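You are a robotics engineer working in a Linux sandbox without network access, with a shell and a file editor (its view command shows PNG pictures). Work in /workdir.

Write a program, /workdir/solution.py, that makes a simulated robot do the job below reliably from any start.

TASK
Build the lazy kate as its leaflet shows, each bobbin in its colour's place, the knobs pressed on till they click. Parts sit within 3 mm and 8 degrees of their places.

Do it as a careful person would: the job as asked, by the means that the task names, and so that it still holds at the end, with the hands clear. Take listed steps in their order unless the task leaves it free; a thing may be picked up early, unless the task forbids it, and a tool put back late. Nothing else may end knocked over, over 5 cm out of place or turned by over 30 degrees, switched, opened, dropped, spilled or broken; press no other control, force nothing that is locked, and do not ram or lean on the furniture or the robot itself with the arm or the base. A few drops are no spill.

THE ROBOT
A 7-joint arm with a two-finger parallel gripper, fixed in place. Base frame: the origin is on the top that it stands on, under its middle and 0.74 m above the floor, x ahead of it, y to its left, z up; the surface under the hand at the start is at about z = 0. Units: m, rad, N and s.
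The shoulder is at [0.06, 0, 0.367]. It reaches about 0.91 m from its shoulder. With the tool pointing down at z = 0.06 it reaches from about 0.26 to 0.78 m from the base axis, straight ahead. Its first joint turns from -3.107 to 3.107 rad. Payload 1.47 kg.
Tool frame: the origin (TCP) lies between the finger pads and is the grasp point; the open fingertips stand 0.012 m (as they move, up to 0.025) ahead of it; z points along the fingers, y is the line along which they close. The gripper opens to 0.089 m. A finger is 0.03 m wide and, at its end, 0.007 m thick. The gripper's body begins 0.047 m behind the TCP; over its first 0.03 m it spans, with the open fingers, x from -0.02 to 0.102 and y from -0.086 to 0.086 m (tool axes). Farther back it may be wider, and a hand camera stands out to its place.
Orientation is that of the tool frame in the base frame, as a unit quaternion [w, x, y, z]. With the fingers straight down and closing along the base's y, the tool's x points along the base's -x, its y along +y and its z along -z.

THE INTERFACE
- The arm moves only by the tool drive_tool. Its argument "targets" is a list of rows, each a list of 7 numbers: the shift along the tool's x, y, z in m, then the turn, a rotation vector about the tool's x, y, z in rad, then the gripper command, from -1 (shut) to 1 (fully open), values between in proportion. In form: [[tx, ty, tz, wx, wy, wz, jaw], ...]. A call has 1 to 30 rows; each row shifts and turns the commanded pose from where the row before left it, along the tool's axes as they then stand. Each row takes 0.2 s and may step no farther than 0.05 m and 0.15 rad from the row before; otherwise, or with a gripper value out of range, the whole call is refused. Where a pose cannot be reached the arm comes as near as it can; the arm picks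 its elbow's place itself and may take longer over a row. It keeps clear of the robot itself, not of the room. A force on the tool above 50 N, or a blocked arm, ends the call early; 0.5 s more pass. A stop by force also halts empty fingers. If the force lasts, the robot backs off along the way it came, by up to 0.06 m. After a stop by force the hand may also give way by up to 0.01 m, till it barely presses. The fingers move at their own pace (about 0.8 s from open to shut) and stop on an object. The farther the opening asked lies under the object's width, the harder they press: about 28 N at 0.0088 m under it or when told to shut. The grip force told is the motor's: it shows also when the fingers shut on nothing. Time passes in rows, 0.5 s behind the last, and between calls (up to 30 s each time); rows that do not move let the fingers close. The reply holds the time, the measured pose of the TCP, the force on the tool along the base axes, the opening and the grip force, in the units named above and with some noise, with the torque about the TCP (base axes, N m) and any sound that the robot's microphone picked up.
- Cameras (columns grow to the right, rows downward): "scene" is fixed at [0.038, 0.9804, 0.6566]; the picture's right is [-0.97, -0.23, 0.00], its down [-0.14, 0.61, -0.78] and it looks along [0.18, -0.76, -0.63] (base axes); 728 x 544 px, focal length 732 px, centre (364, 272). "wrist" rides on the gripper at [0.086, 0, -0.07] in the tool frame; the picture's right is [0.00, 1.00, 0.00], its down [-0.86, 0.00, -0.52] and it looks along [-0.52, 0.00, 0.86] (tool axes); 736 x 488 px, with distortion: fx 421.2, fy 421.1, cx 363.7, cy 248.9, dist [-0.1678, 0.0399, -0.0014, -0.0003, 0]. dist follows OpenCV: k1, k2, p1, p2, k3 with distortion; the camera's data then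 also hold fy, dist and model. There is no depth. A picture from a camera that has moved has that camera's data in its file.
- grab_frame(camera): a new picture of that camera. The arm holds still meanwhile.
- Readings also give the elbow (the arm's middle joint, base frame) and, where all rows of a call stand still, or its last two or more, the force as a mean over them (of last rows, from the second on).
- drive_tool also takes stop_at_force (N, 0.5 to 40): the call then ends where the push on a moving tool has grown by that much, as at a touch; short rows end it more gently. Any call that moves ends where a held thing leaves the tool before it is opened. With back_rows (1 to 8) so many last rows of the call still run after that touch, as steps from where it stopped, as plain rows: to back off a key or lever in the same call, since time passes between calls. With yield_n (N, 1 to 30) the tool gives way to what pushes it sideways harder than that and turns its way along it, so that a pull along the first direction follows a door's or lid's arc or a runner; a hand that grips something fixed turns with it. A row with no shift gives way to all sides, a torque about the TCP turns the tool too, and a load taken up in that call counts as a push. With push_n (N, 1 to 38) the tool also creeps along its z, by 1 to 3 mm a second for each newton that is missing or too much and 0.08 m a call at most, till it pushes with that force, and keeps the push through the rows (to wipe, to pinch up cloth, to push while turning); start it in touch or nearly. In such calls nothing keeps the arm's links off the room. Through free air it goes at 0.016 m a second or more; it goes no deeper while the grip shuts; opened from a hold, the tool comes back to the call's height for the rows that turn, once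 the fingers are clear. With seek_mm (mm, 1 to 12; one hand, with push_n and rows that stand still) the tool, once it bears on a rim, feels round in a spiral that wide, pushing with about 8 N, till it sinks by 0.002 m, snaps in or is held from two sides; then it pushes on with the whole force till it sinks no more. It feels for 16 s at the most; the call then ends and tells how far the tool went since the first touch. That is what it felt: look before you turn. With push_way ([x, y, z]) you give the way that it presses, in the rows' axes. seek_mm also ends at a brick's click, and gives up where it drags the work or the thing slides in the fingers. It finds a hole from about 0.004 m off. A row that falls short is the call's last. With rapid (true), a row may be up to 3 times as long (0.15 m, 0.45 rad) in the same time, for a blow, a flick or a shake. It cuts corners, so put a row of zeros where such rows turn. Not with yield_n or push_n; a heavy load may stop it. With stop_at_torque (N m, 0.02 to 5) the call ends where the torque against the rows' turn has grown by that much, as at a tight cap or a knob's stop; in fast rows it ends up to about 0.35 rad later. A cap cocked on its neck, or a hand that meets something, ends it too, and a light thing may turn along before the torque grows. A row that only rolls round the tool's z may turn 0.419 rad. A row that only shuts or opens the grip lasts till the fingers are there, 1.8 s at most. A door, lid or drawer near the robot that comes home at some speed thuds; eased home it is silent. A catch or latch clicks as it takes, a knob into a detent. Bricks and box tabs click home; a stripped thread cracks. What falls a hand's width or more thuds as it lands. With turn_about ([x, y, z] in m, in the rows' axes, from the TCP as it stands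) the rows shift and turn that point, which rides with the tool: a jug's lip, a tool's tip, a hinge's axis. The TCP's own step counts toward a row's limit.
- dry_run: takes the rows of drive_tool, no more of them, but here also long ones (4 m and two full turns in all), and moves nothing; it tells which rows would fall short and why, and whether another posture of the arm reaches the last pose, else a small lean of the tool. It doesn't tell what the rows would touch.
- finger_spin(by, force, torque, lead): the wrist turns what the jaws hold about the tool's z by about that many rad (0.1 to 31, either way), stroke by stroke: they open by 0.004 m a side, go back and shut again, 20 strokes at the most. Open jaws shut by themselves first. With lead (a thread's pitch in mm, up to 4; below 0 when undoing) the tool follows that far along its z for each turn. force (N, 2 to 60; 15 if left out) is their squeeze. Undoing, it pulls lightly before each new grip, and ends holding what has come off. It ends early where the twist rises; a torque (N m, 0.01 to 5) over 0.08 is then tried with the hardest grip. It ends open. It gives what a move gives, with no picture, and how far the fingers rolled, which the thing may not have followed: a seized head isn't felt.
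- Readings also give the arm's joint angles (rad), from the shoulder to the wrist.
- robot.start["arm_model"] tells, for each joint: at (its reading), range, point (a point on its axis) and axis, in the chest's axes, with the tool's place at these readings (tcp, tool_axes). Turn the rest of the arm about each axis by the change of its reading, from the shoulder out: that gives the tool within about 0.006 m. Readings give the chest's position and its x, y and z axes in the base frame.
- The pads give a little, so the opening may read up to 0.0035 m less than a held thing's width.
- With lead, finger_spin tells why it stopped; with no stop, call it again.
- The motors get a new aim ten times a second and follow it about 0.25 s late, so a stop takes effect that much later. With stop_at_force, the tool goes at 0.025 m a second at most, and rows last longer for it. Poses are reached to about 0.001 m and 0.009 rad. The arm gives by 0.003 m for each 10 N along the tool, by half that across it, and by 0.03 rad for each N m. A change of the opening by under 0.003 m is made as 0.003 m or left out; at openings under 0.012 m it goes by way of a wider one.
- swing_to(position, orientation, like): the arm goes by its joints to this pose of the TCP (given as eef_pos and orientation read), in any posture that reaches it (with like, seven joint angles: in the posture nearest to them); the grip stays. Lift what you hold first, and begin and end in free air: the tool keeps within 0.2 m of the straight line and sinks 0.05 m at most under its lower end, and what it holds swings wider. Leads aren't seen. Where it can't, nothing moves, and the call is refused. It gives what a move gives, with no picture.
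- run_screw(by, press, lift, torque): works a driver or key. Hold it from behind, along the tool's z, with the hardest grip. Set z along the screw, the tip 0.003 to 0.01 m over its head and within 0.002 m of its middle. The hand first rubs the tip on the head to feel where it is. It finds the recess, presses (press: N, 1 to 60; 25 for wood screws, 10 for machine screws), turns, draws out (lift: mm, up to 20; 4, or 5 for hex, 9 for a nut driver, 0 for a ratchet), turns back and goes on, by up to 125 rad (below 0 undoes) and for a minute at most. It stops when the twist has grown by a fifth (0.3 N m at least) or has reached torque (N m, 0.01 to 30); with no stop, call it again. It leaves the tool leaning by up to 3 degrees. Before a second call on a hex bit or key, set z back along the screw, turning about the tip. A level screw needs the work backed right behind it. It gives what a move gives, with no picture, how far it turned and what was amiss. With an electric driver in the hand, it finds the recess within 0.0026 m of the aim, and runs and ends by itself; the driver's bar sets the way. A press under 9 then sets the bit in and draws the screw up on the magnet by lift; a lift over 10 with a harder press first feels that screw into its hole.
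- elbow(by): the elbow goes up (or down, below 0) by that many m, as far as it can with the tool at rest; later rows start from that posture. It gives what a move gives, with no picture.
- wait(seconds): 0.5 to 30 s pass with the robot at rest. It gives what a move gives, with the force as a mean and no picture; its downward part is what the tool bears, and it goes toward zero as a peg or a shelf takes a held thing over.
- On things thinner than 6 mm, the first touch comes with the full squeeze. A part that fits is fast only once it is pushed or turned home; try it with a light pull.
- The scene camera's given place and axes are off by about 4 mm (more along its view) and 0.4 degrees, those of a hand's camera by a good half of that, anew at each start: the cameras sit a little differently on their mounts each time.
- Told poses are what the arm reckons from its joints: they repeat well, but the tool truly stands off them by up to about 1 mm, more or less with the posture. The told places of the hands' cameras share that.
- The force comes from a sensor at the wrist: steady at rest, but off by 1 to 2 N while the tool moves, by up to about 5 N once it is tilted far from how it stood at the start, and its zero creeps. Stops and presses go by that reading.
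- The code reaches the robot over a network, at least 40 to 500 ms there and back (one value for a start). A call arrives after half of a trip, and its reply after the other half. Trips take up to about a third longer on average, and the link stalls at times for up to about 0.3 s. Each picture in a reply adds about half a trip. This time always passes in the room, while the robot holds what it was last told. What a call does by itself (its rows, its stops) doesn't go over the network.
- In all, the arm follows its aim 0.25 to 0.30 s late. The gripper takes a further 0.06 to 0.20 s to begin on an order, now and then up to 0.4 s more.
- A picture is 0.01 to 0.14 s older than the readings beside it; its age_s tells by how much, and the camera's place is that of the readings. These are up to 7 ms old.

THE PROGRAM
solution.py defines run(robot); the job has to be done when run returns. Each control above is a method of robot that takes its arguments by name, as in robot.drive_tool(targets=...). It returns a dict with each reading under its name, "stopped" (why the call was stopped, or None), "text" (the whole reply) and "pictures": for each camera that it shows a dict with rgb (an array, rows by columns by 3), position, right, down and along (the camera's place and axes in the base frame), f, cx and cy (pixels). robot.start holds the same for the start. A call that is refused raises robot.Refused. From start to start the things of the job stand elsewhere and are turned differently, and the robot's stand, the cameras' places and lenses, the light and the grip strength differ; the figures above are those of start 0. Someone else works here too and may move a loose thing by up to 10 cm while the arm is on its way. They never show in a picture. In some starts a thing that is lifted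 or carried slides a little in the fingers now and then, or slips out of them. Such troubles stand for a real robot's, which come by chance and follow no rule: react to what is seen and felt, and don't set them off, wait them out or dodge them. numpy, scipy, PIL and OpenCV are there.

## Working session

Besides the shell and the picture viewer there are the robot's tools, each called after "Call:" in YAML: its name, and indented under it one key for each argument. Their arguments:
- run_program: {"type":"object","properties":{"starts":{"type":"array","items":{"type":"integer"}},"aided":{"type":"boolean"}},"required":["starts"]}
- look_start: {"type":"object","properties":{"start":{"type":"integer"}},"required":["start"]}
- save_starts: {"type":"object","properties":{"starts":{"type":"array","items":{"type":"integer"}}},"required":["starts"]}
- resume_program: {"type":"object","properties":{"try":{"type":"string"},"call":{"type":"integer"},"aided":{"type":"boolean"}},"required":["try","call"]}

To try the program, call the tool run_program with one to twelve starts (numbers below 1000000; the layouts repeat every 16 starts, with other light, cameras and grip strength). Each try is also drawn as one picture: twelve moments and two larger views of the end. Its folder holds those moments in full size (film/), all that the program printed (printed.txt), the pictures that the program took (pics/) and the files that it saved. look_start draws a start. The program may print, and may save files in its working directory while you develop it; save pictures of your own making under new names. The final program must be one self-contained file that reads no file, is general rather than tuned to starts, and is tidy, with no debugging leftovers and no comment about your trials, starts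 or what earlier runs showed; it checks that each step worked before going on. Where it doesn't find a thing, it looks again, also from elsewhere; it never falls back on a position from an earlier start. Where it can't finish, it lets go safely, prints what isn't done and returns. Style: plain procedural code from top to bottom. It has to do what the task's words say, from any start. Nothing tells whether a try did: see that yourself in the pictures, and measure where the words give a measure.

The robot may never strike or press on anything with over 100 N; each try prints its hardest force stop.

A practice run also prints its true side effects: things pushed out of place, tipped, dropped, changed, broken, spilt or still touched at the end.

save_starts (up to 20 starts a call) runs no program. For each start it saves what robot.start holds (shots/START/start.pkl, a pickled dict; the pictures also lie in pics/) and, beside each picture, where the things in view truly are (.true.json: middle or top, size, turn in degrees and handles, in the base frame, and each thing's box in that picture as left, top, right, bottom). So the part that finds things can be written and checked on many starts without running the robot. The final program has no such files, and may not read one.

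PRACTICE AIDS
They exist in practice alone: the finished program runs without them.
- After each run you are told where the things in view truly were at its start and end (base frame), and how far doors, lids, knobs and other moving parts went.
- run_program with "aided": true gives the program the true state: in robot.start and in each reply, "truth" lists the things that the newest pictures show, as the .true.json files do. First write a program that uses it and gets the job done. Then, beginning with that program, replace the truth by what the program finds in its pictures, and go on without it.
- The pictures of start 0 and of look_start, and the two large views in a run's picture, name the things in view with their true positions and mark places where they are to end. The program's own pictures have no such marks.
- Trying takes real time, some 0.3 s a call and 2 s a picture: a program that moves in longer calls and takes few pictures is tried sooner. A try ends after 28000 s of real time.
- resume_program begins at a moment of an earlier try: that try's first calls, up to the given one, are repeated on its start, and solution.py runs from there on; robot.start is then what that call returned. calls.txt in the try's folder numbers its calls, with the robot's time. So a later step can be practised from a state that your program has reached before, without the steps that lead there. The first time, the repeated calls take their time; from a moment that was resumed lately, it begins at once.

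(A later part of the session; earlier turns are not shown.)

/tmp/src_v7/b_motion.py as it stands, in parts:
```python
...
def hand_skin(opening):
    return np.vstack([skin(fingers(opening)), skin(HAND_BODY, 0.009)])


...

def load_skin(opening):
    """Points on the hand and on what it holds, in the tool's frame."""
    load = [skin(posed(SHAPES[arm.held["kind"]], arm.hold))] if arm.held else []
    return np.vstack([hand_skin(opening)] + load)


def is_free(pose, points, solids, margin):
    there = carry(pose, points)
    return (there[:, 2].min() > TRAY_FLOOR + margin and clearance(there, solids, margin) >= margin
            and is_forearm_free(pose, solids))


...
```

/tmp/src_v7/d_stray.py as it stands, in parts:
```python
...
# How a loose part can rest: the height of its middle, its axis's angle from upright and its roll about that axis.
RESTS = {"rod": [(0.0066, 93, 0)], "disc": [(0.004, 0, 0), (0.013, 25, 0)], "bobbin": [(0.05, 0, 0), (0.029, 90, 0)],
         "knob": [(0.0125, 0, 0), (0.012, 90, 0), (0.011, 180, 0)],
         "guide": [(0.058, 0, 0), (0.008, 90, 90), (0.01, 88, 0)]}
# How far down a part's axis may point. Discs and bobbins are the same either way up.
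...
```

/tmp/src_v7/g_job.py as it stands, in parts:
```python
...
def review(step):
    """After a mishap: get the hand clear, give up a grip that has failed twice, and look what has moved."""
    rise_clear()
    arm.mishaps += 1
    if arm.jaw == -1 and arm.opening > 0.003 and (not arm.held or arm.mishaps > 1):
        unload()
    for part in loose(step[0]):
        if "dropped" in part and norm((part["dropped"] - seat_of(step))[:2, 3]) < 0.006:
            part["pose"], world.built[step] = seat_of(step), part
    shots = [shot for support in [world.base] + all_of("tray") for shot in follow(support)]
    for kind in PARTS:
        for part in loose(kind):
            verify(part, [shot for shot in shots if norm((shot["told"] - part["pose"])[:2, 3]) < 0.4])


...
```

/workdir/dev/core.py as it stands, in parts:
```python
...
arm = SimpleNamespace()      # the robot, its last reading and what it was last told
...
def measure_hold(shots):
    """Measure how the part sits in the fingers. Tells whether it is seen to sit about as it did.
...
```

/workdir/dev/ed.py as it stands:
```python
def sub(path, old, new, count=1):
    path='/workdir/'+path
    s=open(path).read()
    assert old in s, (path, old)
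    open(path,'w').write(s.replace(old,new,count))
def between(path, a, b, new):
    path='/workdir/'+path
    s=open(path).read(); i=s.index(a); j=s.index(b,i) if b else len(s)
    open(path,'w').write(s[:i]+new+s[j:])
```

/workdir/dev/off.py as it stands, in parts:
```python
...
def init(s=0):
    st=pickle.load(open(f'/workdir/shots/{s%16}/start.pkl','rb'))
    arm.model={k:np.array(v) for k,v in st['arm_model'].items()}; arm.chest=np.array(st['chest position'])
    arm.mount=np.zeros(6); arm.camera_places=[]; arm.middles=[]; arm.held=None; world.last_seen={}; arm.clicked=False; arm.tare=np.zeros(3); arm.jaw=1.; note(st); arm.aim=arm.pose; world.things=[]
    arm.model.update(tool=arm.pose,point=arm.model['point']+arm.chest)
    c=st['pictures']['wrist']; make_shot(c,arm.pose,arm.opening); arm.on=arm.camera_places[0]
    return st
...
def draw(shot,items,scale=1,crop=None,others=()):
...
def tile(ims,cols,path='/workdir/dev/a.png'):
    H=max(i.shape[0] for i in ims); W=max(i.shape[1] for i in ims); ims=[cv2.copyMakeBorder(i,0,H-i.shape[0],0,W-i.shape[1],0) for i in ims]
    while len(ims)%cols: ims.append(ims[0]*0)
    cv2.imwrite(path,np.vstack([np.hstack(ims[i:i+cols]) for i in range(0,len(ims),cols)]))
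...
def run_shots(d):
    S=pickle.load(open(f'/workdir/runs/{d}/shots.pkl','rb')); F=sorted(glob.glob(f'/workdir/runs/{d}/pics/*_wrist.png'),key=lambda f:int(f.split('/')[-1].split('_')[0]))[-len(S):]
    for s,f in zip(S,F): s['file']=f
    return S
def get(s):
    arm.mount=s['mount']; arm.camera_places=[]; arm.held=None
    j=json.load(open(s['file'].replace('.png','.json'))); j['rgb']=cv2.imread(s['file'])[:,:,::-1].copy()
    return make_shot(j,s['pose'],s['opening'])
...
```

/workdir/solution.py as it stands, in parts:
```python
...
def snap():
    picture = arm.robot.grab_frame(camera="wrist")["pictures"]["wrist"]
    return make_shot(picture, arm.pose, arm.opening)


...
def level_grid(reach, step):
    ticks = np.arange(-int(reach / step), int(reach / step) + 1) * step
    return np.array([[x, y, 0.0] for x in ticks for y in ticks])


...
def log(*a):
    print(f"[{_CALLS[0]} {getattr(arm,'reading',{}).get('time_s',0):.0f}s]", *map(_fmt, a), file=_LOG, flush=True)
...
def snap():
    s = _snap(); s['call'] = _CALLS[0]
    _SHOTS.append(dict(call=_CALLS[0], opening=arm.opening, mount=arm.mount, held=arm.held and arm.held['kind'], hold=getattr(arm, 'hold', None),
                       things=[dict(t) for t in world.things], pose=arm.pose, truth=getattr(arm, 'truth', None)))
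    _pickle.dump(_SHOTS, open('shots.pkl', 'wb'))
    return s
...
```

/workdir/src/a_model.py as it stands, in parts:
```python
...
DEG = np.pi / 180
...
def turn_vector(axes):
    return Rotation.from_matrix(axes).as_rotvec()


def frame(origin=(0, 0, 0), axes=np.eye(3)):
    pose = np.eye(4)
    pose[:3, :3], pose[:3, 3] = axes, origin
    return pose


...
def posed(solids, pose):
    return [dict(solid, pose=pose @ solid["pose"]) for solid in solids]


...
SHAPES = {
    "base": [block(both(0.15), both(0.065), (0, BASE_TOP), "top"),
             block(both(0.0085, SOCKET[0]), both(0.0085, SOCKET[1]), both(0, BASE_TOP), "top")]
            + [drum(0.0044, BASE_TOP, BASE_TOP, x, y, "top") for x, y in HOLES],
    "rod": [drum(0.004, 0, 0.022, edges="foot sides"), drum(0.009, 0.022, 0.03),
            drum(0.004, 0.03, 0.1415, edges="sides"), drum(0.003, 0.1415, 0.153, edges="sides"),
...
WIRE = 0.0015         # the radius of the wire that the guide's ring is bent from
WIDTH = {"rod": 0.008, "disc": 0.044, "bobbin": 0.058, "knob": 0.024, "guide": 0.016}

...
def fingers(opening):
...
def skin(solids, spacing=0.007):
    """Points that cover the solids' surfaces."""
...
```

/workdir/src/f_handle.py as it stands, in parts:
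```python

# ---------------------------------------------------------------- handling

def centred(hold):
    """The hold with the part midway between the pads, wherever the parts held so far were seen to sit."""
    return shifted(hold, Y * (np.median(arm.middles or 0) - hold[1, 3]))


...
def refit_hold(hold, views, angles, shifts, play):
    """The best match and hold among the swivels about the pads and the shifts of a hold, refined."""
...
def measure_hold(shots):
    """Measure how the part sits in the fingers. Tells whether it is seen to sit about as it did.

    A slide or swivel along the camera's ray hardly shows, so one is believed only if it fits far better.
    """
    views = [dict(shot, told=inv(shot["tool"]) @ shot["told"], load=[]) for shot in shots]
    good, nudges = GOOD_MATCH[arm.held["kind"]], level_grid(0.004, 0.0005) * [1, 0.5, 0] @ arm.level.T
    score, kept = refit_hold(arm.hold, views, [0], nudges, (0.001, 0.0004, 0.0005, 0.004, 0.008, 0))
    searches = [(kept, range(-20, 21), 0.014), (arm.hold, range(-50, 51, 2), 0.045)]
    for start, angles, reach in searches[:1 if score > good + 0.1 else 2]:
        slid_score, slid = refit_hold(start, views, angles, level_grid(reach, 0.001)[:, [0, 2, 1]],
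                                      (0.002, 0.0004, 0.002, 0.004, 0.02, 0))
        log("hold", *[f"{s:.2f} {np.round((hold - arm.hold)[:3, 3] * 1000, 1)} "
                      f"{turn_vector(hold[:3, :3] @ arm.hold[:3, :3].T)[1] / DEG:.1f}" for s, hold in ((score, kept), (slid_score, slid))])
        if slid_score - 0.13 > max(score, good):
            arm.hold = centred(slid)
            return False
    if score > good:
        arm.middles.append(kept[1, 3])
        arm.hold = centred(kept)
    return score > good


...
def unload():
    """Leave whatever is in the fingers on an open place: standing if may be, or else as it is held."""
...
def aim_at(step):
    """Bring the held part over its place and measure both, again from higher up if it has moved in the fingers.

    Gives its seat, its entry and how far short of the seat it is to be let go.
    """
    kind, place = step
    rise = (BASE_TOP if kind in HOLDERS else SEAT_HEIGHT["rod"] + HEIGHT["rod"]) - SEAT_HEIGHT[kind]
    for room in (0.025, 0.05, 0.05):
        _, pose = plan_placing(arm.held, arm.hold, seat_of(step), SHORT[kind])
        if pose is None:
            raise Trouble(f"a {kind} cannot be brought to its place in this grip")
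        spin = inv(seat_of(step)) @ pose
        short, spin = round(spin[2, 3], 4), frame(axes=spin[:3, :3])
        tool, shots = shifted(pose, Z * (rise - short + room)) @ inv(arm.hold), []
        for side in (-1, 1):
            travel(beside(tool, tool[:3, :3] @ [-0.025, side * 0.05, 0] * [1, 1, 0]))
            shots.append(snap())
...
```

```bash
cd /workdir; ls runs/033_start206/pics | head -80 | tr '\n' ' '; sed -n 75,110p runs/033_start206/log.txt | cut -c1-220; cat dev/off.py
```

```text
000_scene.json 000_scene.png 000_wrist.json 000_wrist.png 004_wrist.json 004_wrist.png 006_wrist.json 006_wrist.png 009_wrist.json 009_wrist.png 011_wrist.json 011_wrist.png 014_wrist.json 014_wrist.png 016_wrist.json 016_wrist.png 019_wrist.json 019_wrist.png 021_wrist.json 021_wrist.png 024_wrist.json 024_wrist.png 026_wrist.json 026_wrist.png 029_wrist.json 029_wrist.png 031_wrist.json 031_wrist.png 034_wrist.json 034_wrist.png 038_wrist.json 038_wrist.png 041_wrist.json 041_wrist.png 044_wrist.json 044_wrist.png 047_wrist.json 047_wrist.png 050_wrist.json 050_wrist.png 053_wrist.json 053_wrist.png 055_wrist.json 055_wrist.png 058_wrist.json 058_wrist.png 060_wrist.json 060_wrist.png 062_wrist.json 062_wrist.png 065_wrist.json 065_wrist.png 068_wrist.json 068_wrist.png 078_wrist.json 078_wrist.png 080_wrist.json 080_wrist.png 091_wrist.json 091_wrist.png 094_wrist.json 094_wrist.png 104_wrist.json 104_wrist.png 110_wrist.json 110_wrist.png 112_wrist.json 112_wrist.png 115_wrist.json 115_wrist.png 118_wrist.json 118_wrist.png 120_wrist.json 120_wrist.png 123_wrist.json 123_wrist.png 127_wrist.json 127_wrist.png 130_wrist.json 130_wrist.png [133 322s] locate knob 0.77 [0.06, -0.15, 0.0]
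[133 322s] locate rod 0.06 [10.88, -10.8, 0.0]
[140 336s] locate rod -0.01 [2.15, -5.09, 0.0]
[140 336s] locate rod 0.73 [-0.07, 0.0, 0.0]
[140 336s] locate guide 0.63 [0.0, -0.19, 0.0]
[140 336s] STEP ('rod', 1)
[140 336s] HUNT rod [0.52, -0.02, 0.0] [([0.406, 0.021, 0.089], 0) ([0.196, -0.342, 0.087], 0) ([0.607, -0.002, 0.007], 93)]
[152 392s] stray rod 0.64 [606.88, -3.9, 6.6] [0.72/93 0.72/93 0.72/93 0.66/93 0.66/93 0.63/92]
[152 392s] plan True
[155 427s] locate rod 0.72 [0.05, 0.18, 0.0]
[158 435s]   settle [-0.15, -0.34, -1.03] [-0.18, -0.38, -1.03]
[159 436s]   settled [-0.01, -0.37, 0.07]
[161 441s] PUT hold [0.4, 0.69, 124.8] axis [-0.0, 0.0, -1.0] level [0.0, 0.0, 1.0]
[165 446s] hold 0.86 [-2.2  0.2  0.1] -0.2 0.85 [-2.9  0.2  1.3] -0.8
[165 446s] locate base 0.95 [-0.1, 0.0, 0.0]
[167 450s]   settle [0.22, -0.34, 0.34] [0.55, -0.25, 0.34]
[168 452s]   settled [0.12, -0.34, 0.14]
[170 461s] probe True [0.48, -0.06, -17.64] 3
[171 463s] down [1.54, 0.18, -0.04]
[174 466s] locate rod 0.85 [-0.04, -0.05, 0.26]
[174 466s] STEP ('rod', 2)
[174 466s] plan False
[174 466s] stage True
[176 484s] locate rod 0.79 [0.11, 0.23, 0.0]
[179 490s]   settle [-0.18, -0.28, -0.06] [-0.21, -0.36, -0.02]
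[180 491s]   settled [-0.18, -0.28, -0.06]
[189 506s] locate rod 0.73 [-1.49, 4.19, 0.0]
[189 506s] plan True
[191 513s] locate rod 0.84 [0.06, 0.02, 0.0]
[194 519s]   settle [0.49, -0.07, 0.18] [0.58, -0.14, 0.15]
[195 520s]   settled [0.19, 0.73, 0.08]
[197 523s] PUT hold [-66.65, 0.78, 66.38] axis [0.87, 0.0, -0.5] level [0.54, 0.0, 0.84]
[199 526s]   ! drive_tool {'heard': 'thud'}
[199 528s] SLIPPER ('rod', 2) [311.52, -46.08, 155.48]
[200 531s] TROUBLE a rod slipped out of the fingers
[208 549s] locate base 0.93 [0.14, 0.07, 0.0]
import sys,json,pickle,glob,time; sys.path.insert(0,'/workdir/dev')
from core import *
import core
def init(s=0):
    st=pickle.load(open(f'/workdir/shots/{s%16}/start.pkl','rb'))
    arm.model={k:np.array(v) for k,v in st['arm_model'].items()}; arm.chest=np.array(st['chest position'])
    arm.mount=np.zeros(6); arm.camera_places=[]; arm.middles=[]; arm.held=None; world.last_seen={}; arm.clicked=False; arm.tare=np.zeros(3); arm.jaw=1.; note(st); arm.aim=arm.pose; world.things=[]
    arm.model.update(tool=arm.pose,point=arm.model['point']+arm.chest)
    c=st['pictures']['wrist']; make_shot(c,arm.pose,arm.opening); arm.on=arm.camera_places[0]
    return st
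def load(path,opening=0.089):
    j=json.load(open(path.replace('.png','.json'))); j['rgb']=cv2.imread(path)[:,:,::-1].copy()
    u,_,vt=np.linalg.svd(np.array([j['right'],j['down'],j['along']],float).T)
    s=make_shot(j,frame(j['position'],u@vt)@inv(arm.on),opening); s['rgb']=j['rgb']; s['name']=path; return s
def draw(shot,items,scale=1,crop=None,others=()):
    im=np.clip(shot['image'],0,255).astype(np.uint8)[:,:,::-1].copy()
    im=cv2.resize(im,None,fx=scale,fy=scale,interpolation=cv2.INTER_CUBIC); allp=[]
    cs,_=cv2.findContours(cv2.resize(shot['clear'],None,fx=scale,fy=scale,interpolation=0),cv2.RETR_LIST,cv2.CHAIN_APPROX_NONE); cv2.drawContours(im,cs,-1,(255,0,255),1)
    for kind,pose in items:
        p,n=outline(kind,pose,shot,others); uv=(project(shot,p)+0.5)*scale-0.5; allp.append(uv)
        for u in uv: cv2.circle(im,(int(u[0]*16),int(u[1]*16)),16,(0,255,0),-1,cv2.LINE_AA,4)
    if crop:
        a=np.vstack(allp); c=np.clip((a.min(0)+a.max(0))/2,crop/2,np.array(im.shape[1::-1])-crop/2).astype(int); im=im[c[1]-crop//2:c[1]+crop//2,c[0]-crop//2:c[0]+crop//2]
    return im
def tile(ims,cols,path='/workdir/dev/a.png'):
    H=max(i.shape[0] for i in ims); W=max(i.shape[1] for i in ims); ims=[cv2.copyMakeBorder(i,0,H-i.shape[0],0,W-i.shape[1],0) for i in ims]
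    while len(ims)%cols: ims.append(ims[0]*0)
    cv2.imwrite(path,np.vstack([np.hstack(ims[i:i+cols]) for i in range(0,len(ims),cols)]))
def show(p): return f"{np.round(p[:3,3]*1000,2)} yaw {yaw_of(p)/DEG:.1f} lean {np.round(p[:2,2]/DEG,2)}"
RUNS={int(d.split('start')[1])%16:d for d in glob.glob('/workdir/runs/00[78]_start*')}
def truth(s):
    T={}
    for f in glob.glob(f'/workdir/shots/{s%16}/pics/*.true.json'):
        for t in json.load(open(f))['things']:
            n=t['name'].split()[-1]; T[(n,tuple(t['centre']))]=dict(kind=n,pose=standing(*t['centre'][:2],t['foot_top_z'][0],t['yaw']*DEG))
    return list(T.values())
def survey_set(s):
    init(s); d=RUNS[s]; p=pickle.load(open(d+'/survey.pkl','rb')); arm.mount=p['mount']
    return p['base'],[load(f) for f in sorted(glob.glob(d+'/pics/*_wrist.png'))[1:]]
def true_world(s):
    base,sh=survey_set(s); T=truth(s); world.barred=[]
    world.things=[t for t in T if t['kind'] in HEIGHT]; world.base=add_thing('base',base)
    rods=all_of('rod'); P=np.array([r['pose'][:2,3] for r in rods]); yaw=yaw_of(rods[0]['pose'])
    add_thing('rack',standing(*P.mean(0),0.006,yaw)); add_thing('tray',standing(*P.mean(0),0,yaw)@frame([0,-.08,0]))
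    g=all_of('guide')[0]['pose']; add_thing('holder',shifted(g,-Z*.004)); add_thing('tray',shifted(g,-Z*.01)@frame([.062,-.075,0]))
    lf=[t for t in T if t['kind']=='leaflet']
    add_thing('leaflet',lf[0]['pose']@frame([0,-0.0965,0]) if lf else base@frame([0,.175,0]))

def run_shots(d):
    S=pickle.load(open(f'/workdir/runs/{d}/shots.pkl','rb')); F=sorted(glob.glob(f'/workdir/runs/{d}/pics/*_wrist.png'),key=lambda f:int(f.split('/')[-1].split('_')[0]))[-len(S):]
    for s,f in zip(S,F): s['file']=f
    return S
def get(s):
    arm.mount=s['mount']; arm.camera_places=[]; arm.held=None
    j=json.load(open(s['file'].replace('.png','.json'))); j['rgb']=cv2.imread(s['file'])[:,:,::-1].copy()
    return make_shot(j,s['pose'],s['opening'])
def held_sets(runs,kind=None):
    for d in runs:
        S=run_shots(d)
        for i,s in enumerate(S):
            if s['held'] and not S[i-1]['held'] and i+1<len(S) and S[i+1]['held'] and kind in (None,s['held']):
                yield d,s,[dict(x,told=inv(x['tool'])@x['told'],load=[]) for x in (get(s),get(S[i+1]))]
def restore(d,call):
    S=run_shots(d); s=[x for x in S if x['call']<=call][-1]
    world.things=[dict(t) for t in s['things']]; world.base=all_of('base')[0]; world.barred=[]; world.built={}; world.done=set(); arm.mount=s['mount']
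    for step in STEPS:
        for p in all_of(step[0]):
            if norm((p['pose'] - seat_of(step))[:3, 3]) < 0.004: world.built[step] = p
    return s
def describe(part,plan,shorts=(0,)):
    cost,hold,gap,goal=plan
    if hold is None: return 'none'
    tool=part['pose']@inv(hold); c2,g2=plan_placing(part,hold,goal,shorts); t2=g2@inv(hold)
    return f"{cost:.1f} tilt {np.degrees(np.arctan2(-hold[0,2],-hold[2,2])):.0f} tip {(carry(inv(hold),[0,0,fingertip(WIDTH[part['kind']])]))[2]*1000:.0f} aside {hold[0,3]*1000:.0f} ring {abs(hold[1,0]):.0f} gap {gap*1000:.0f} | take tw {to_polar(tool)[3]/DEG:.0f} reach {np.round(reach_for(tool),3)} rc {reach_cost(tool):.1f} | put {c2:.1f} tw {to_polar(t2)[3]/DEG:.0f} reach {np.round(reach_for(t2),3)} rc {reach_cost(t2):.1f} at {np.round(g2[:3,3],3)}"
```

```bash
cd /workdir; cat > dev/t40.py <<'E'
from off import *
init(206)
S=run_shots('033_start206')
ims=[]
for s in S:
    if s['call'] in (74,83,88,90,107,116):
        sh=get(s)
        print(s['call'],s['file'],s['held'],np.round(s['pose'][:3,3],3),s['opening'],[(t['centre'],t['tilt']) for t in s['truth'] if t['name'].endswith('rod')])
        items=[(t['kind'],t['pose']) for t in s['things'] if t['kind']=='base']
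        if s['held']: items.append(('rod',sh['tool']@s['hold']))
        ims.append(draw(sh,items))
tile(ims,2)
E
cd dev; python3 t40.py
```

```text
74 /workdir/runs/033_start206/pics/094_wrist.png None [ 0.146 -0.394  0.211] 0.0161 [([0.406, 0.02, 0.089], 0), ([0.196, -0.342, 0.087], 0), ([0.147, -0.391, 0.087], 0)]
83 /workdir/runs/033_start206/pics/104_wrist.png rod [ 0.335 -0.006  0.193] 0.0087 [([0.406, 0.02, 0.089], 0), ([0.196, -0.342, 0.087], 0), ([0.34, -0.031, 0.107], 22)]
88 /workdir/runs/033_start206/pics/110_wrist.png rod [ 0.346 -0.102  0.268] 0.0059 [([0.406, 0.02, 0.089], 0), ([0.196, -0.342, 0.087], 0), ([0.346, -0.105, 0.18], 3)]
90 /workdir/runs/033_start206/pics/112_wrist.png rod [ 0.39  -0.058  0.268] 0.0059 [([0.406, 0.02, 0.089], 0), ([0.196, -0.342, 0.087], 0), ([0.392, -0.058, 0.18], 3)]
107 /workdir/runs/033_start206/pics/132_wrist.png rod [ 0.193 -0.292  0.27 ] 0.0059 [([0.406, 0.021, 0.089], 0), ([0.196, -0.342, 0.087], 0), ([0.192, -0.291, 0.181], 0)]
116 /workdir/runs/033_start206/pics/142_wrist.png None [ 0.346 -0.103  0.268] 0.022 [([0.406, 0.021, 0.089], 0), ([0.196, -0.342, 0.087], 0), ([0.607, -0.002, 0.007], 93)]
```

View /workdir/dev/a.png

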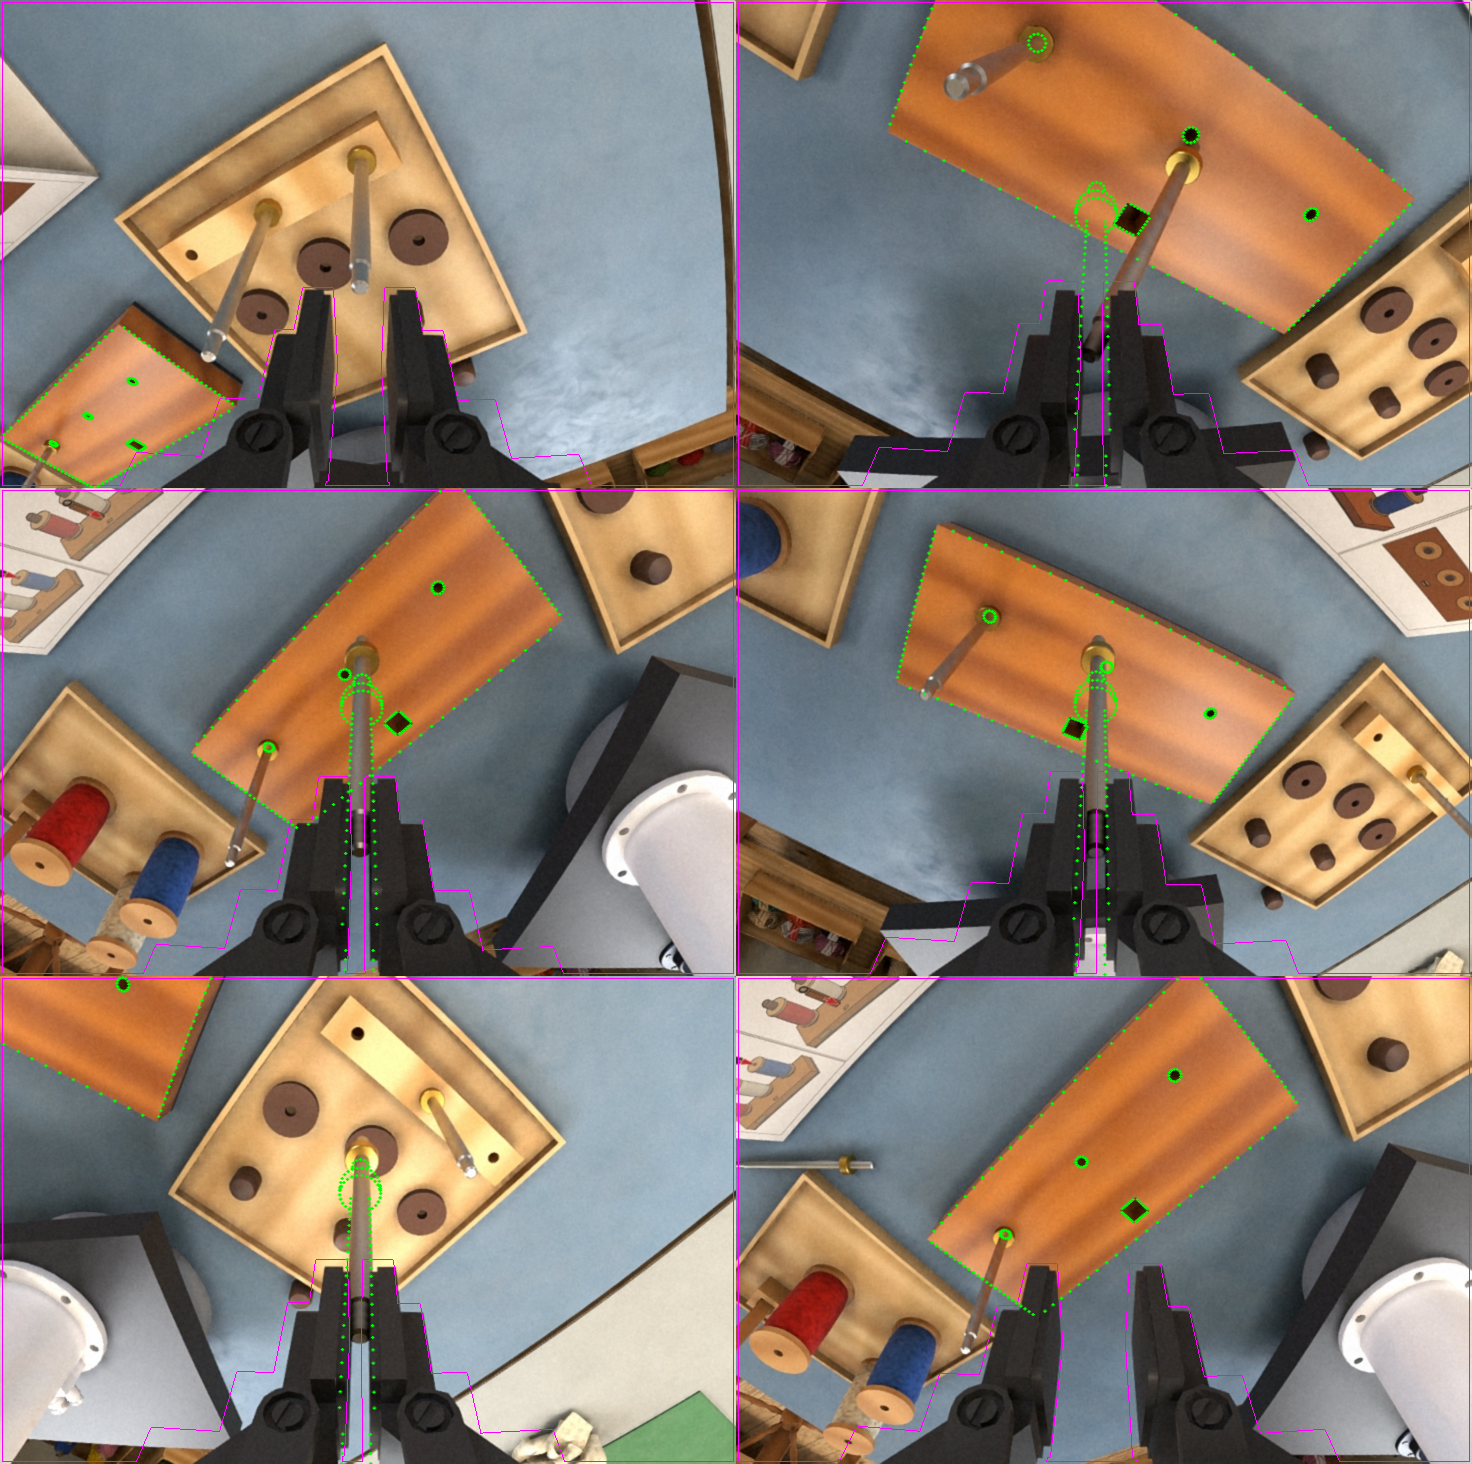

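```bash
cd /workdir; cp -r src /tmp/src_v8; cat dev/ed.py; cat > dev/t41.py <<'E'
from off import *
core.log=lambda *a: print('   ',*a)
init(206)
S=run_shots('033_start206')
for s in S:
    if s['call'] in (83,88,90,92,95,97,99,103,105,107):
        sh=get(s); arm.held=dict(kind='rod'); arm.hold=s['hold']; arm.level=np.eye(3); arm.opening=s['opening']; arm.middles=[.0007]
        t=time.time(); r=measure_hold([sh]); print(s['call'],r,np.round(arm.hold[:3,3]*1000,1),np.round(arm.hold[:3,2],2),round(time.time()-t,1))
E
cd dev; python3 t41.py
```

```text
def sub(path, old, new, count=1):
    path='/workdir/'+path
    s=open(path).read()
    assert old in s, (path, old)
    open(path,'w').write(s.replace(old,new,count))
def between(path, a, b, new):
    path='/workdir/'+path
    s=open(path).read(); i=s.index(a); j=s.index(b,i) if b else len(s)
    open(path,'w').write(s[:i]+new+s[j:])
    hold 0.09 [0.1 0.5 0. ] 0.0 0.25 [-28.5   0.6  -4. ] -14.8
    hold 0.09 [0.1 0.5 0. ] 0.0 0.45 [-91.9  -0.  -30.5] -47.8
83 False [  0.    0.7 126. ] [-0.  0. -1.] 3.0
    hold 0.22 [4.  0.1 0. ] 0.0 0.52 [15.7 -0.4 13.6] 0.8
    hold 0.22 [4.  0.1 0. ] 0.0 0.76 [ 7.7  0.  41.7] 3.8
88 False [  7.7   0.7 167.7] [-0.07  0.   -1.  ] 2.7
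    hold 0.20 [-1.3  0.7  0.1] 0.2 0.60 [15.6  1.  12.8] 4.3
90 False [ 15.6   0.7 138.8] [-0.08  0.   -1.  ] 0.5
    hold 0.28 [ 1.9 -0.3  0. ] 0.0 0.61 [13.  -0.6 14.1] 1.9
92 False [ 13.    0.7 140.1] [-0.04 -0.   -1.  ] 0.4
    hold 0.21 [ 1.7 -1.   0. ] 0.1 0.58 [11.5 -0.5 14.8] -0.6
95 False [ 11.5   0.7 140.8] [ 0.01 -0.   -1.  ] 0.4
    hold 0.29 [0.7 0.8 0. ] 0.1 0.56 [14.8  1.5 13.3] 3.9
97 False [ 14.9   0.7 139.3] [-0.07 -0.   -1.  ] 0.5
    hold 0.22 [1.8 0.5 0. ] 0.2 0.51 [18.5  0.6  8.1] 9.0
    hold 0.22 [1.8 0.5 0. ] 0.2 0.77 [ 8.8  0.4 40.4] 4.1
99 False [  8.8   0.7 166.4] [-0.07  0.   -1.  ] 2.9
    hold 0.25 [ 3.4 -1.8  0. ] 0.1 0.57 [ 8.6 -1.5 15.2] -0.1
103 False [  8.6   0.7 141.2] [ 0.  0. -1.] 0.4
    hold 0.28 [3.8 0.3 0. ] -0.0 0.63 [11.2  0.9 15. ] 0.2
105 False [ 11.2   0.7 141. ] [-0.01  0.   -1.  ] 0.4
    hold 0.26 [-0.1  0.5  0.1] 0.1 0.56 [12.3  1.1 13.7] 5.3
107 False [ 12.3   0.7 139.7] [-0.09  0.   -1.  ] 0.4
```

```bash
cd /workdir/dev; cat > e1.py <<'E'
from ed import *
between('src/f_handle.py','    searches = [(kept, range(-20, 21), 0.014)','    if score > good:\n        arm.middles','''    searches = [(kept, range(-20, 21), 0.014), (arm.hold, range(-50, 51, 2), 0.05)][:1 if score > good + 0.1 else 2]
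    slid_score, slid = max((refit_hold(start, views, angles, level_grid(reach, 0.001)[:, [0, 2, 1]], SLIDE_PLAY)
                            for start, angles, reach in searches), key=first)
    log("hold", *[f"{s:.2f} {np.round((hold - arm.hold)[:3, 3] * 1000, 1)} "
                  f"{turn_vector(hold[:3, :3] @ arm.hold[:3, :3].T)[1] / DEG:.1f}" for s, hold in ((score, kept), (slid_score, slid))])
    if slid_score - 0.13 > max(score, good):
        arm.hold = centred(slid)
        return False
''')
sub('src/f_handle.py','''nudges, (0.001, 0.0004, 0.0005, 0.004, 0.008, 0))''','nudges, NUDGE_PLAY)')
sub('src/f_handle.py','''# ---------------------------------------------------------------- handling

''','''# ---------------------------------------------------------------- handling

NUDGE_PLAY, SLIDE_PLAY = (0.001, 0.0004, 0.0005, 0.004, 0.008, 0), (0.002, 0.0004, 0.002, 0.004, 0.02, 0)


''')
sub('src/a_model.py','''WIDTH = {"rod": 0.008,''','''SLIDE = {"rod": 0.045, "guide": 0.03}     # how far a long part may slide down in the fingers and still be held
WIDTH = {"rod": 0.008,''')
between('src/b_motion.py','def load_skin(opening):','def is_free(','''def load_skin(opening):
    """Points on the hand and on what it holds, even if that has slid down in the fingers, in the tool's frame."""
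    slides = {0, SLIDE.get(arm.held["kind"], 0)} if arm.held else ()
    load = [skin(posed(SHAPES[arm.held["kind"]], arm.hold @ frame(-Z * slide))) for slide in slides]
    return np.vstack([hand_skin(opening)] + load)


''')
sub('src/f_handle.py','''measure both, again from higher up if it has moved in the fingers.''','''measure both, once more if it has moved in the fingers.''')
sub('src/f_handle.py','''    for room in (0.025, 0.05, 0.05):
''','''    room = 0.025 + SLIDE.get(kind, 0)
    for _ in range(3):
''')
sub('src/g_job.py','''    arm.mishaps += 1
    if arm.jaw == -1 and arm.opening > 0.003 and (not arm.held or arm.mishaps > 1):
        unload()
''','''    arm.mishaps += 1
    if arm.held:
        measure_hold([snap()])
    if arm.jaw == -1 and arm.opening > 0.003 and (not arm.held or arm.mishaps > 1):
        unload()
''')
sub('src/g_job.py','''    """After a mishap: get the hand clear, give up a grip that has failed twice, and look what has moved."""''','''    """After a mishap: get clear, see how the part is held, give up a grip that has failed twice, look what has moved."""''')
E
python3 e1.py; cd ..; python3 dev/build.py debug; awk 'length>120' solution.py | grep -v log; cd dev; python3 t41.py
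```

```text
                  f"{turn_vector(hold[:3, :3] @ arm.hold[:3, :3].T)[1] / DEG:.1f}" for s, hold in ((score, kept), (slid_score, slid))])
    """After a mishap: get clear, see how the part is held, give up a grip that has failed twice, look what has moved."""
_KNOWN = {'stopped','taken','stops so far','text','time_s','eef_pos','orientation','force','torque','gripper_width','grip_force','joint angles','elbow','chest position','chest axes','truth','pictures',"joints allow a turn about the tool's z of",'mean force'}
    _SHOTS.append(dict(call=_CALLS[0], opening=arm.opening, mount=arm.mount, held=arm.held and arm.held['kind'], hold=getattr(arm, 'hold', None),
    hold 0.09 [0.1 0.5 0. ] 0.0 0.45 [-91.9  -0.  -30.5] -47.8
83 False [  0.    0.7 126. ] [-0.  0. -1.] 3.4
    hold 0.22 [4.  0.1 0. ] 0.0 0.76 [ 7.7  0.  41.7] 3.8
88 False [  7.7   0.7 167.7] [-0.07  0.   -1.  ] 3.1
    hold 0.20 [-1.3  0.7  0.1] 0.2 0.80 [ 5.7  0.6 46.3] 5.7
90 False [  5.7   0.7 172.3] [-0.1   0.   -0.99] 3.4
    hold 0.28 [ 1.9 -0.3  0. ] 0.0 0.81 [ 4.7 -0.3 42. ] 3.8
92 False [  4.7   0.7 168. ] [-0.07 -0.   -1.  ] 3.3
    hold 0.21 [ 1.7 -1.   0. ] 0.1 0.86 [ 4.4 -1.2 42. ] 3.8
95 False [  4.5   0.7 168. ] [-0.07  0.   -1.  ] 3.5
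    hold 0.29 [0.7 0.8 0. ] 0.1 0.81 [ 4.9  0.7 43.1] 3.9
97 False [  4.9   0.7 169.1] [-0.07  0.   -1.  ] 3.4
    hold 0.22 [1.8 0.5 0. ] 0.2 0.77 [ 8.8  0.4 40.4] 4.1
99 False [  8.8   0.7 166.4] [-0.07  0.   -1.  ] 3.0
    hold 0.25 [ 3.4 -1.8  0. ] 0.1 0.57 [ 8.6 -1.5 15.2] -0.1
103 False [  8.6   0.7 141.2] [ 0.  0. -1.] 3.5
    hold 0.28 [3.8 0.3 0. ] -0.0 0.75 [ 0.8 -0.1 36.7] 0.1
105 False [  0.9   0.7 162.7] [-0.  0. -1.] 3.2
    hold 0.26 [-0.1  0.5  0.1] 0.1 0.77 [-2.1  0.4 41.6] 0.3
107 False [ -2.    0.7 167.6] [-0.01  0.   -1.  ] 3.4
```

```bash
cd /workdir; for s in 202 211; do echo == $s; grep -n -E "SLIPPER|HUNT|stray|TROUBLE|locate rod|!" runs/033_start$s/log.txt | cut -c1-200 | head -24; done
```

```text
== 202
29:[53 143s] locate rod 0.69 [0.29, -0.19, 0.0]
33:[61 158s] SLIPPER ('rod', 0) [382.51, -292.25, 87.3]
34:[62 161s] TROUBLE a rod slipped out of the fingers
47:[85 206s] locate rod 0.58 [-0.24, -0.55, 0.0]
48:[85 206s] locate rod 0.31 [7.52, 12.89, 0.0]
49:[91 218s] locate rod 0.30 [1.25, 7.88, 0.0]
50:[91 218s] locate rod 0.52 [0.22, -0.67, 0.0]
53:[91 218s] HUNT rod [0.4, -0.26, 0.14] [([0.382, -0.22, 0.087], 0) ([0.384, -0.282, 0.109], 0) ([0.382, -0.36, 0.087], 0)]
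54:[103 273s] stray rod 0.33 [188.53, -330.3, 12.6] [0.12/93 0.11/93 0.11/79 0.03/90 0.03/90]
55:[122 398s] stray rod 0.38 [677.42, -283.83, 6.6] [0.27/93 0.23/93 0.17/93]
56:[128 432s] stray rod 0.35 [676.98, -456.51, 6.6] [0.39/95 0.32/93 0.31/93 0.27/93 0.19/85]
57:[140 506s] stray rod 0.42 [676.37, -322.46, 8.66] [0.31/93 0.27/93 0.23/93]
58:[146 538s] stray rod 0.35 [681.3, -4.8, 6.6] [0.28/90 0.24/93 0.23/93 0.23/93 0.21/90]
59:[152 568s] stray rod 0.30 [667.91, -252.52, 6.6] [0.33/93 0.33/91 0.23/93 0.23/89 0.22/93]
60:[173 691s] stray rod 0.46 [101.1, -616.42, 6.6] [0.47/93 0.42/92 0.42/91 0.39/93 0.39/90 0.38/93]
61:[179 722s] stray rod 0.44 [370.56, -616.4, 6.6] [0.39/93 0.37/93 0.36/93 0.33/87 0.29/93]
62:[185 750s] stray rod 0.40 [316.37, -616.44, 6.6] [0.45/93 0.34/93 0.30/93]
63:[191 781s] stray rod 0.36 [410.98, -616.53, 6.6] [0.45/93 0.38/93 0.36/94 0.34/93 0.29/86]
64:[203 856s] stray rod 0.31 [-129.44, -411.1, 6.6] [0.31/93 0.29/93 0.25/93]
65:[219 938s] stray rod 0.33 [555.74, 135.61, 14.67] [0.21/90 0.20/90 0.19/98 0.14/90 0.13/90 0.13/82]
66:[241 1062s] stray rod 0.51 [118.04, -617.62, 6.6] [0.40/93 0.37/91 0.37/89 0.36/87 0.33/93 0.30/93]
67:[247 1096s] stray rod 0.38 [37.43, -617.24, 6.6] [0.40/93 0.40/90 0.39/93 0.37/93 0.37/90]
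68:[254 1133s] stray rod 0.31 [-120.64, -708.09, 21.47] [0.32/93 0.27/93 0.26/60 0.25/89 0.21/91 0.21/93]
69:[268 1210s] stray rod 0.31 [675.83, 393.82, 6.6] [0.33/93 0.30/93 0.25/93 0.19/96 0.17/84]
== 211
49:[60 145s] locate rod 0.75 [-0.44, 0.61, 0.0]
52:[67 158s]   ! drive_tool {'heard': 'thud'}
53:[67 160s] SLIPPER ('rod', 0) [384.96, -68.8, 192.3]
54:[68 162s] TROUBLE a rod slipped out of the fingers
67:[89 204s] locate rod 0.61 [0.08, -0.12, 0.0]
68:[89 204s] locate rod 0.09 [9.65, 7.96, 0.0]
69:[95 215s] locate rod 0.11 [5.47, -3.51, 0.0]
70:[95 215s] locate rod 0.53 [0.12, 0.29, 0.0]
73:[95 215s] HUNT rod [0.4, -0.01, 0.17] [([0.376, -0.06, 0.087], 0) ([0.375, -0.003, 0.016], 100) ([0.343, -0.196, 0.087], 0)]
74:[107 267s] stray rod 0.39 [345.26, 214.86, 6.6] [0.27/91 0.27/89 0.26/88 0.25/93 0.24/93 0.23/90]
75:[113 305s] stray rod 0.38 [374.3, -2.82, 16.47] [0.49/99 0.47/99 0.43/100 0.31/81 0.30/81 0.25/80]
76:[125 384s] stray rod 0.40 [344.99, 195.11, 6.6] [0.28/93 0.26/94 0.22/91 0.22/91 0.21/89 0.20/93]
77:[138 464s] stray rod 0.34 [692.32, 136.75, 6.6] [0.32/118 0.29/93 0.25/93 0.24/123 0.21/62 0.17/93]
78:[152 511s]   ! drive_tool {'stopped in row 3': 'the force on the tool passed its limit at 50 N (the readings are from after the stop); the commanded pose is now the measured one'}
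79:[153 512s] stray rod 0.30 [543.24, 83.2, 8.62] []
80:[167 575s] stray rod 0.40 [682.02, -25.36, 6.6] [0.24/93 0.24/94 0.19/93 0.15/86 0.14/93]
81:[173 607s] stray rod 0.32 [735.27, -370.83, 6.6] [0.30/93 0.28/81 0.23/93 0.21/99 0.17/93]
82:[185 684s] stray rod 0.44 [207.42, -413.22, 6.6] [0.39/93 0.38/89 0.35/93 0.33/91 0.33/93]
83:[191 716s] stray rod 0.42 [285.81, -413.25, 6.6] [0.42/93 0.40/90 0.35/93 0.35/90 0.32/93]
84:[197 747s] stray rod 0.41 [147.96, -413.6, 6.6] [0.44/93 0.41/93 0.38/93]
85:[203 778s] stray rod 0.35 [399.46, -409.91, 6.6] [0.44/93 0.39/93 0.37/93]
86:[222 893s] stray rod 0.30 [345.57, 152.88, 6.6] [0.30/90 0.30/90 0.27/92 0.25/90 0.24/93 0.24/93]
87:[236 969s] stray rod 0.44 [674.24, -255.91, 8.72] [0.31/80 0.31/93 0.30/81 0.27/93 0.25/93]
88:[242 1003s] stray rod 0.44 [408.78, -417.92, 6.6] [0.38/93 0.38/93 0.23/93]
```

```bash
cd /workdir/dev; nproc; cat > e2.py <<'E'
from ed import *
sub('src/g_job.py','''    """After a mishap: get clear, see how the part is held, give up a grip that has failed twice, look what has moved."""''','''    """After a mishap: get clear, measure the hold, give up a grip that has failed twice, and look what has moved."""''')
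sub('src/d_stray.py','''RESTS = {"rod": [(0.0066, 93, 0)], "disc": [(0.004, 0, 0), (0.013, 25, 0)], "bobbin": [(0.05, 0, 0), (0.029, 90, 0)],
         "knob": [(0.0125, 0, 0), (0.012, 90, 0), (0.011, 180, 0)],
''','''RESTS = {"rod": [(0.0066, 93, 0)], "disc": [(0.004, 0, 0), (0.013, 25, 0)], "bobbin": [(0.05, 0, 0), (0.029, 90, 0)],
         "knob": [(0.0125, 0, 0), (0.012, 90, 0), (0.011, 180, 0)],
''')
E
python3 e2.py; grep -c "stray" ../runs/0[23]*/log.txt | grep -v ":0" | tr '\n' ' ' | sed 's#../runs/##g; s#/log.txt##g'; grep -n "RESTS" ../src/*.py
```

```text
2
021_start64:5 021_start65:2 021_start66:7 021_start67:97 024_start71:1 024_start77:14 025_start90:1 028_start201:5 028_start206:2 032_start208:3 033_start200:1 033_start201:2 033_start202:18 033_start203:1 033_start204:1 033_start205:2 033_start206:2 033_start209:1 033_start210:1 033_start211:24 033_start213:1 ../src/d_stray.py:6:RESTS = {"rod": [(0.0066, 93, 0)], "disc": [(0.004, 0, 0), (0.013, 25, 0)], "bobbin": [(0.05, 0, 0), (0.029, 90, 0)],
../src/d_stray.py:111:    for rest, shot in product(RESTS[kind], shots):
../src/e_plan.py:121:    for (rank, place), rest, yaw in product(enumerate(open_places(part)), RESTS[kind], (180, -125, 125, 0)):
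```

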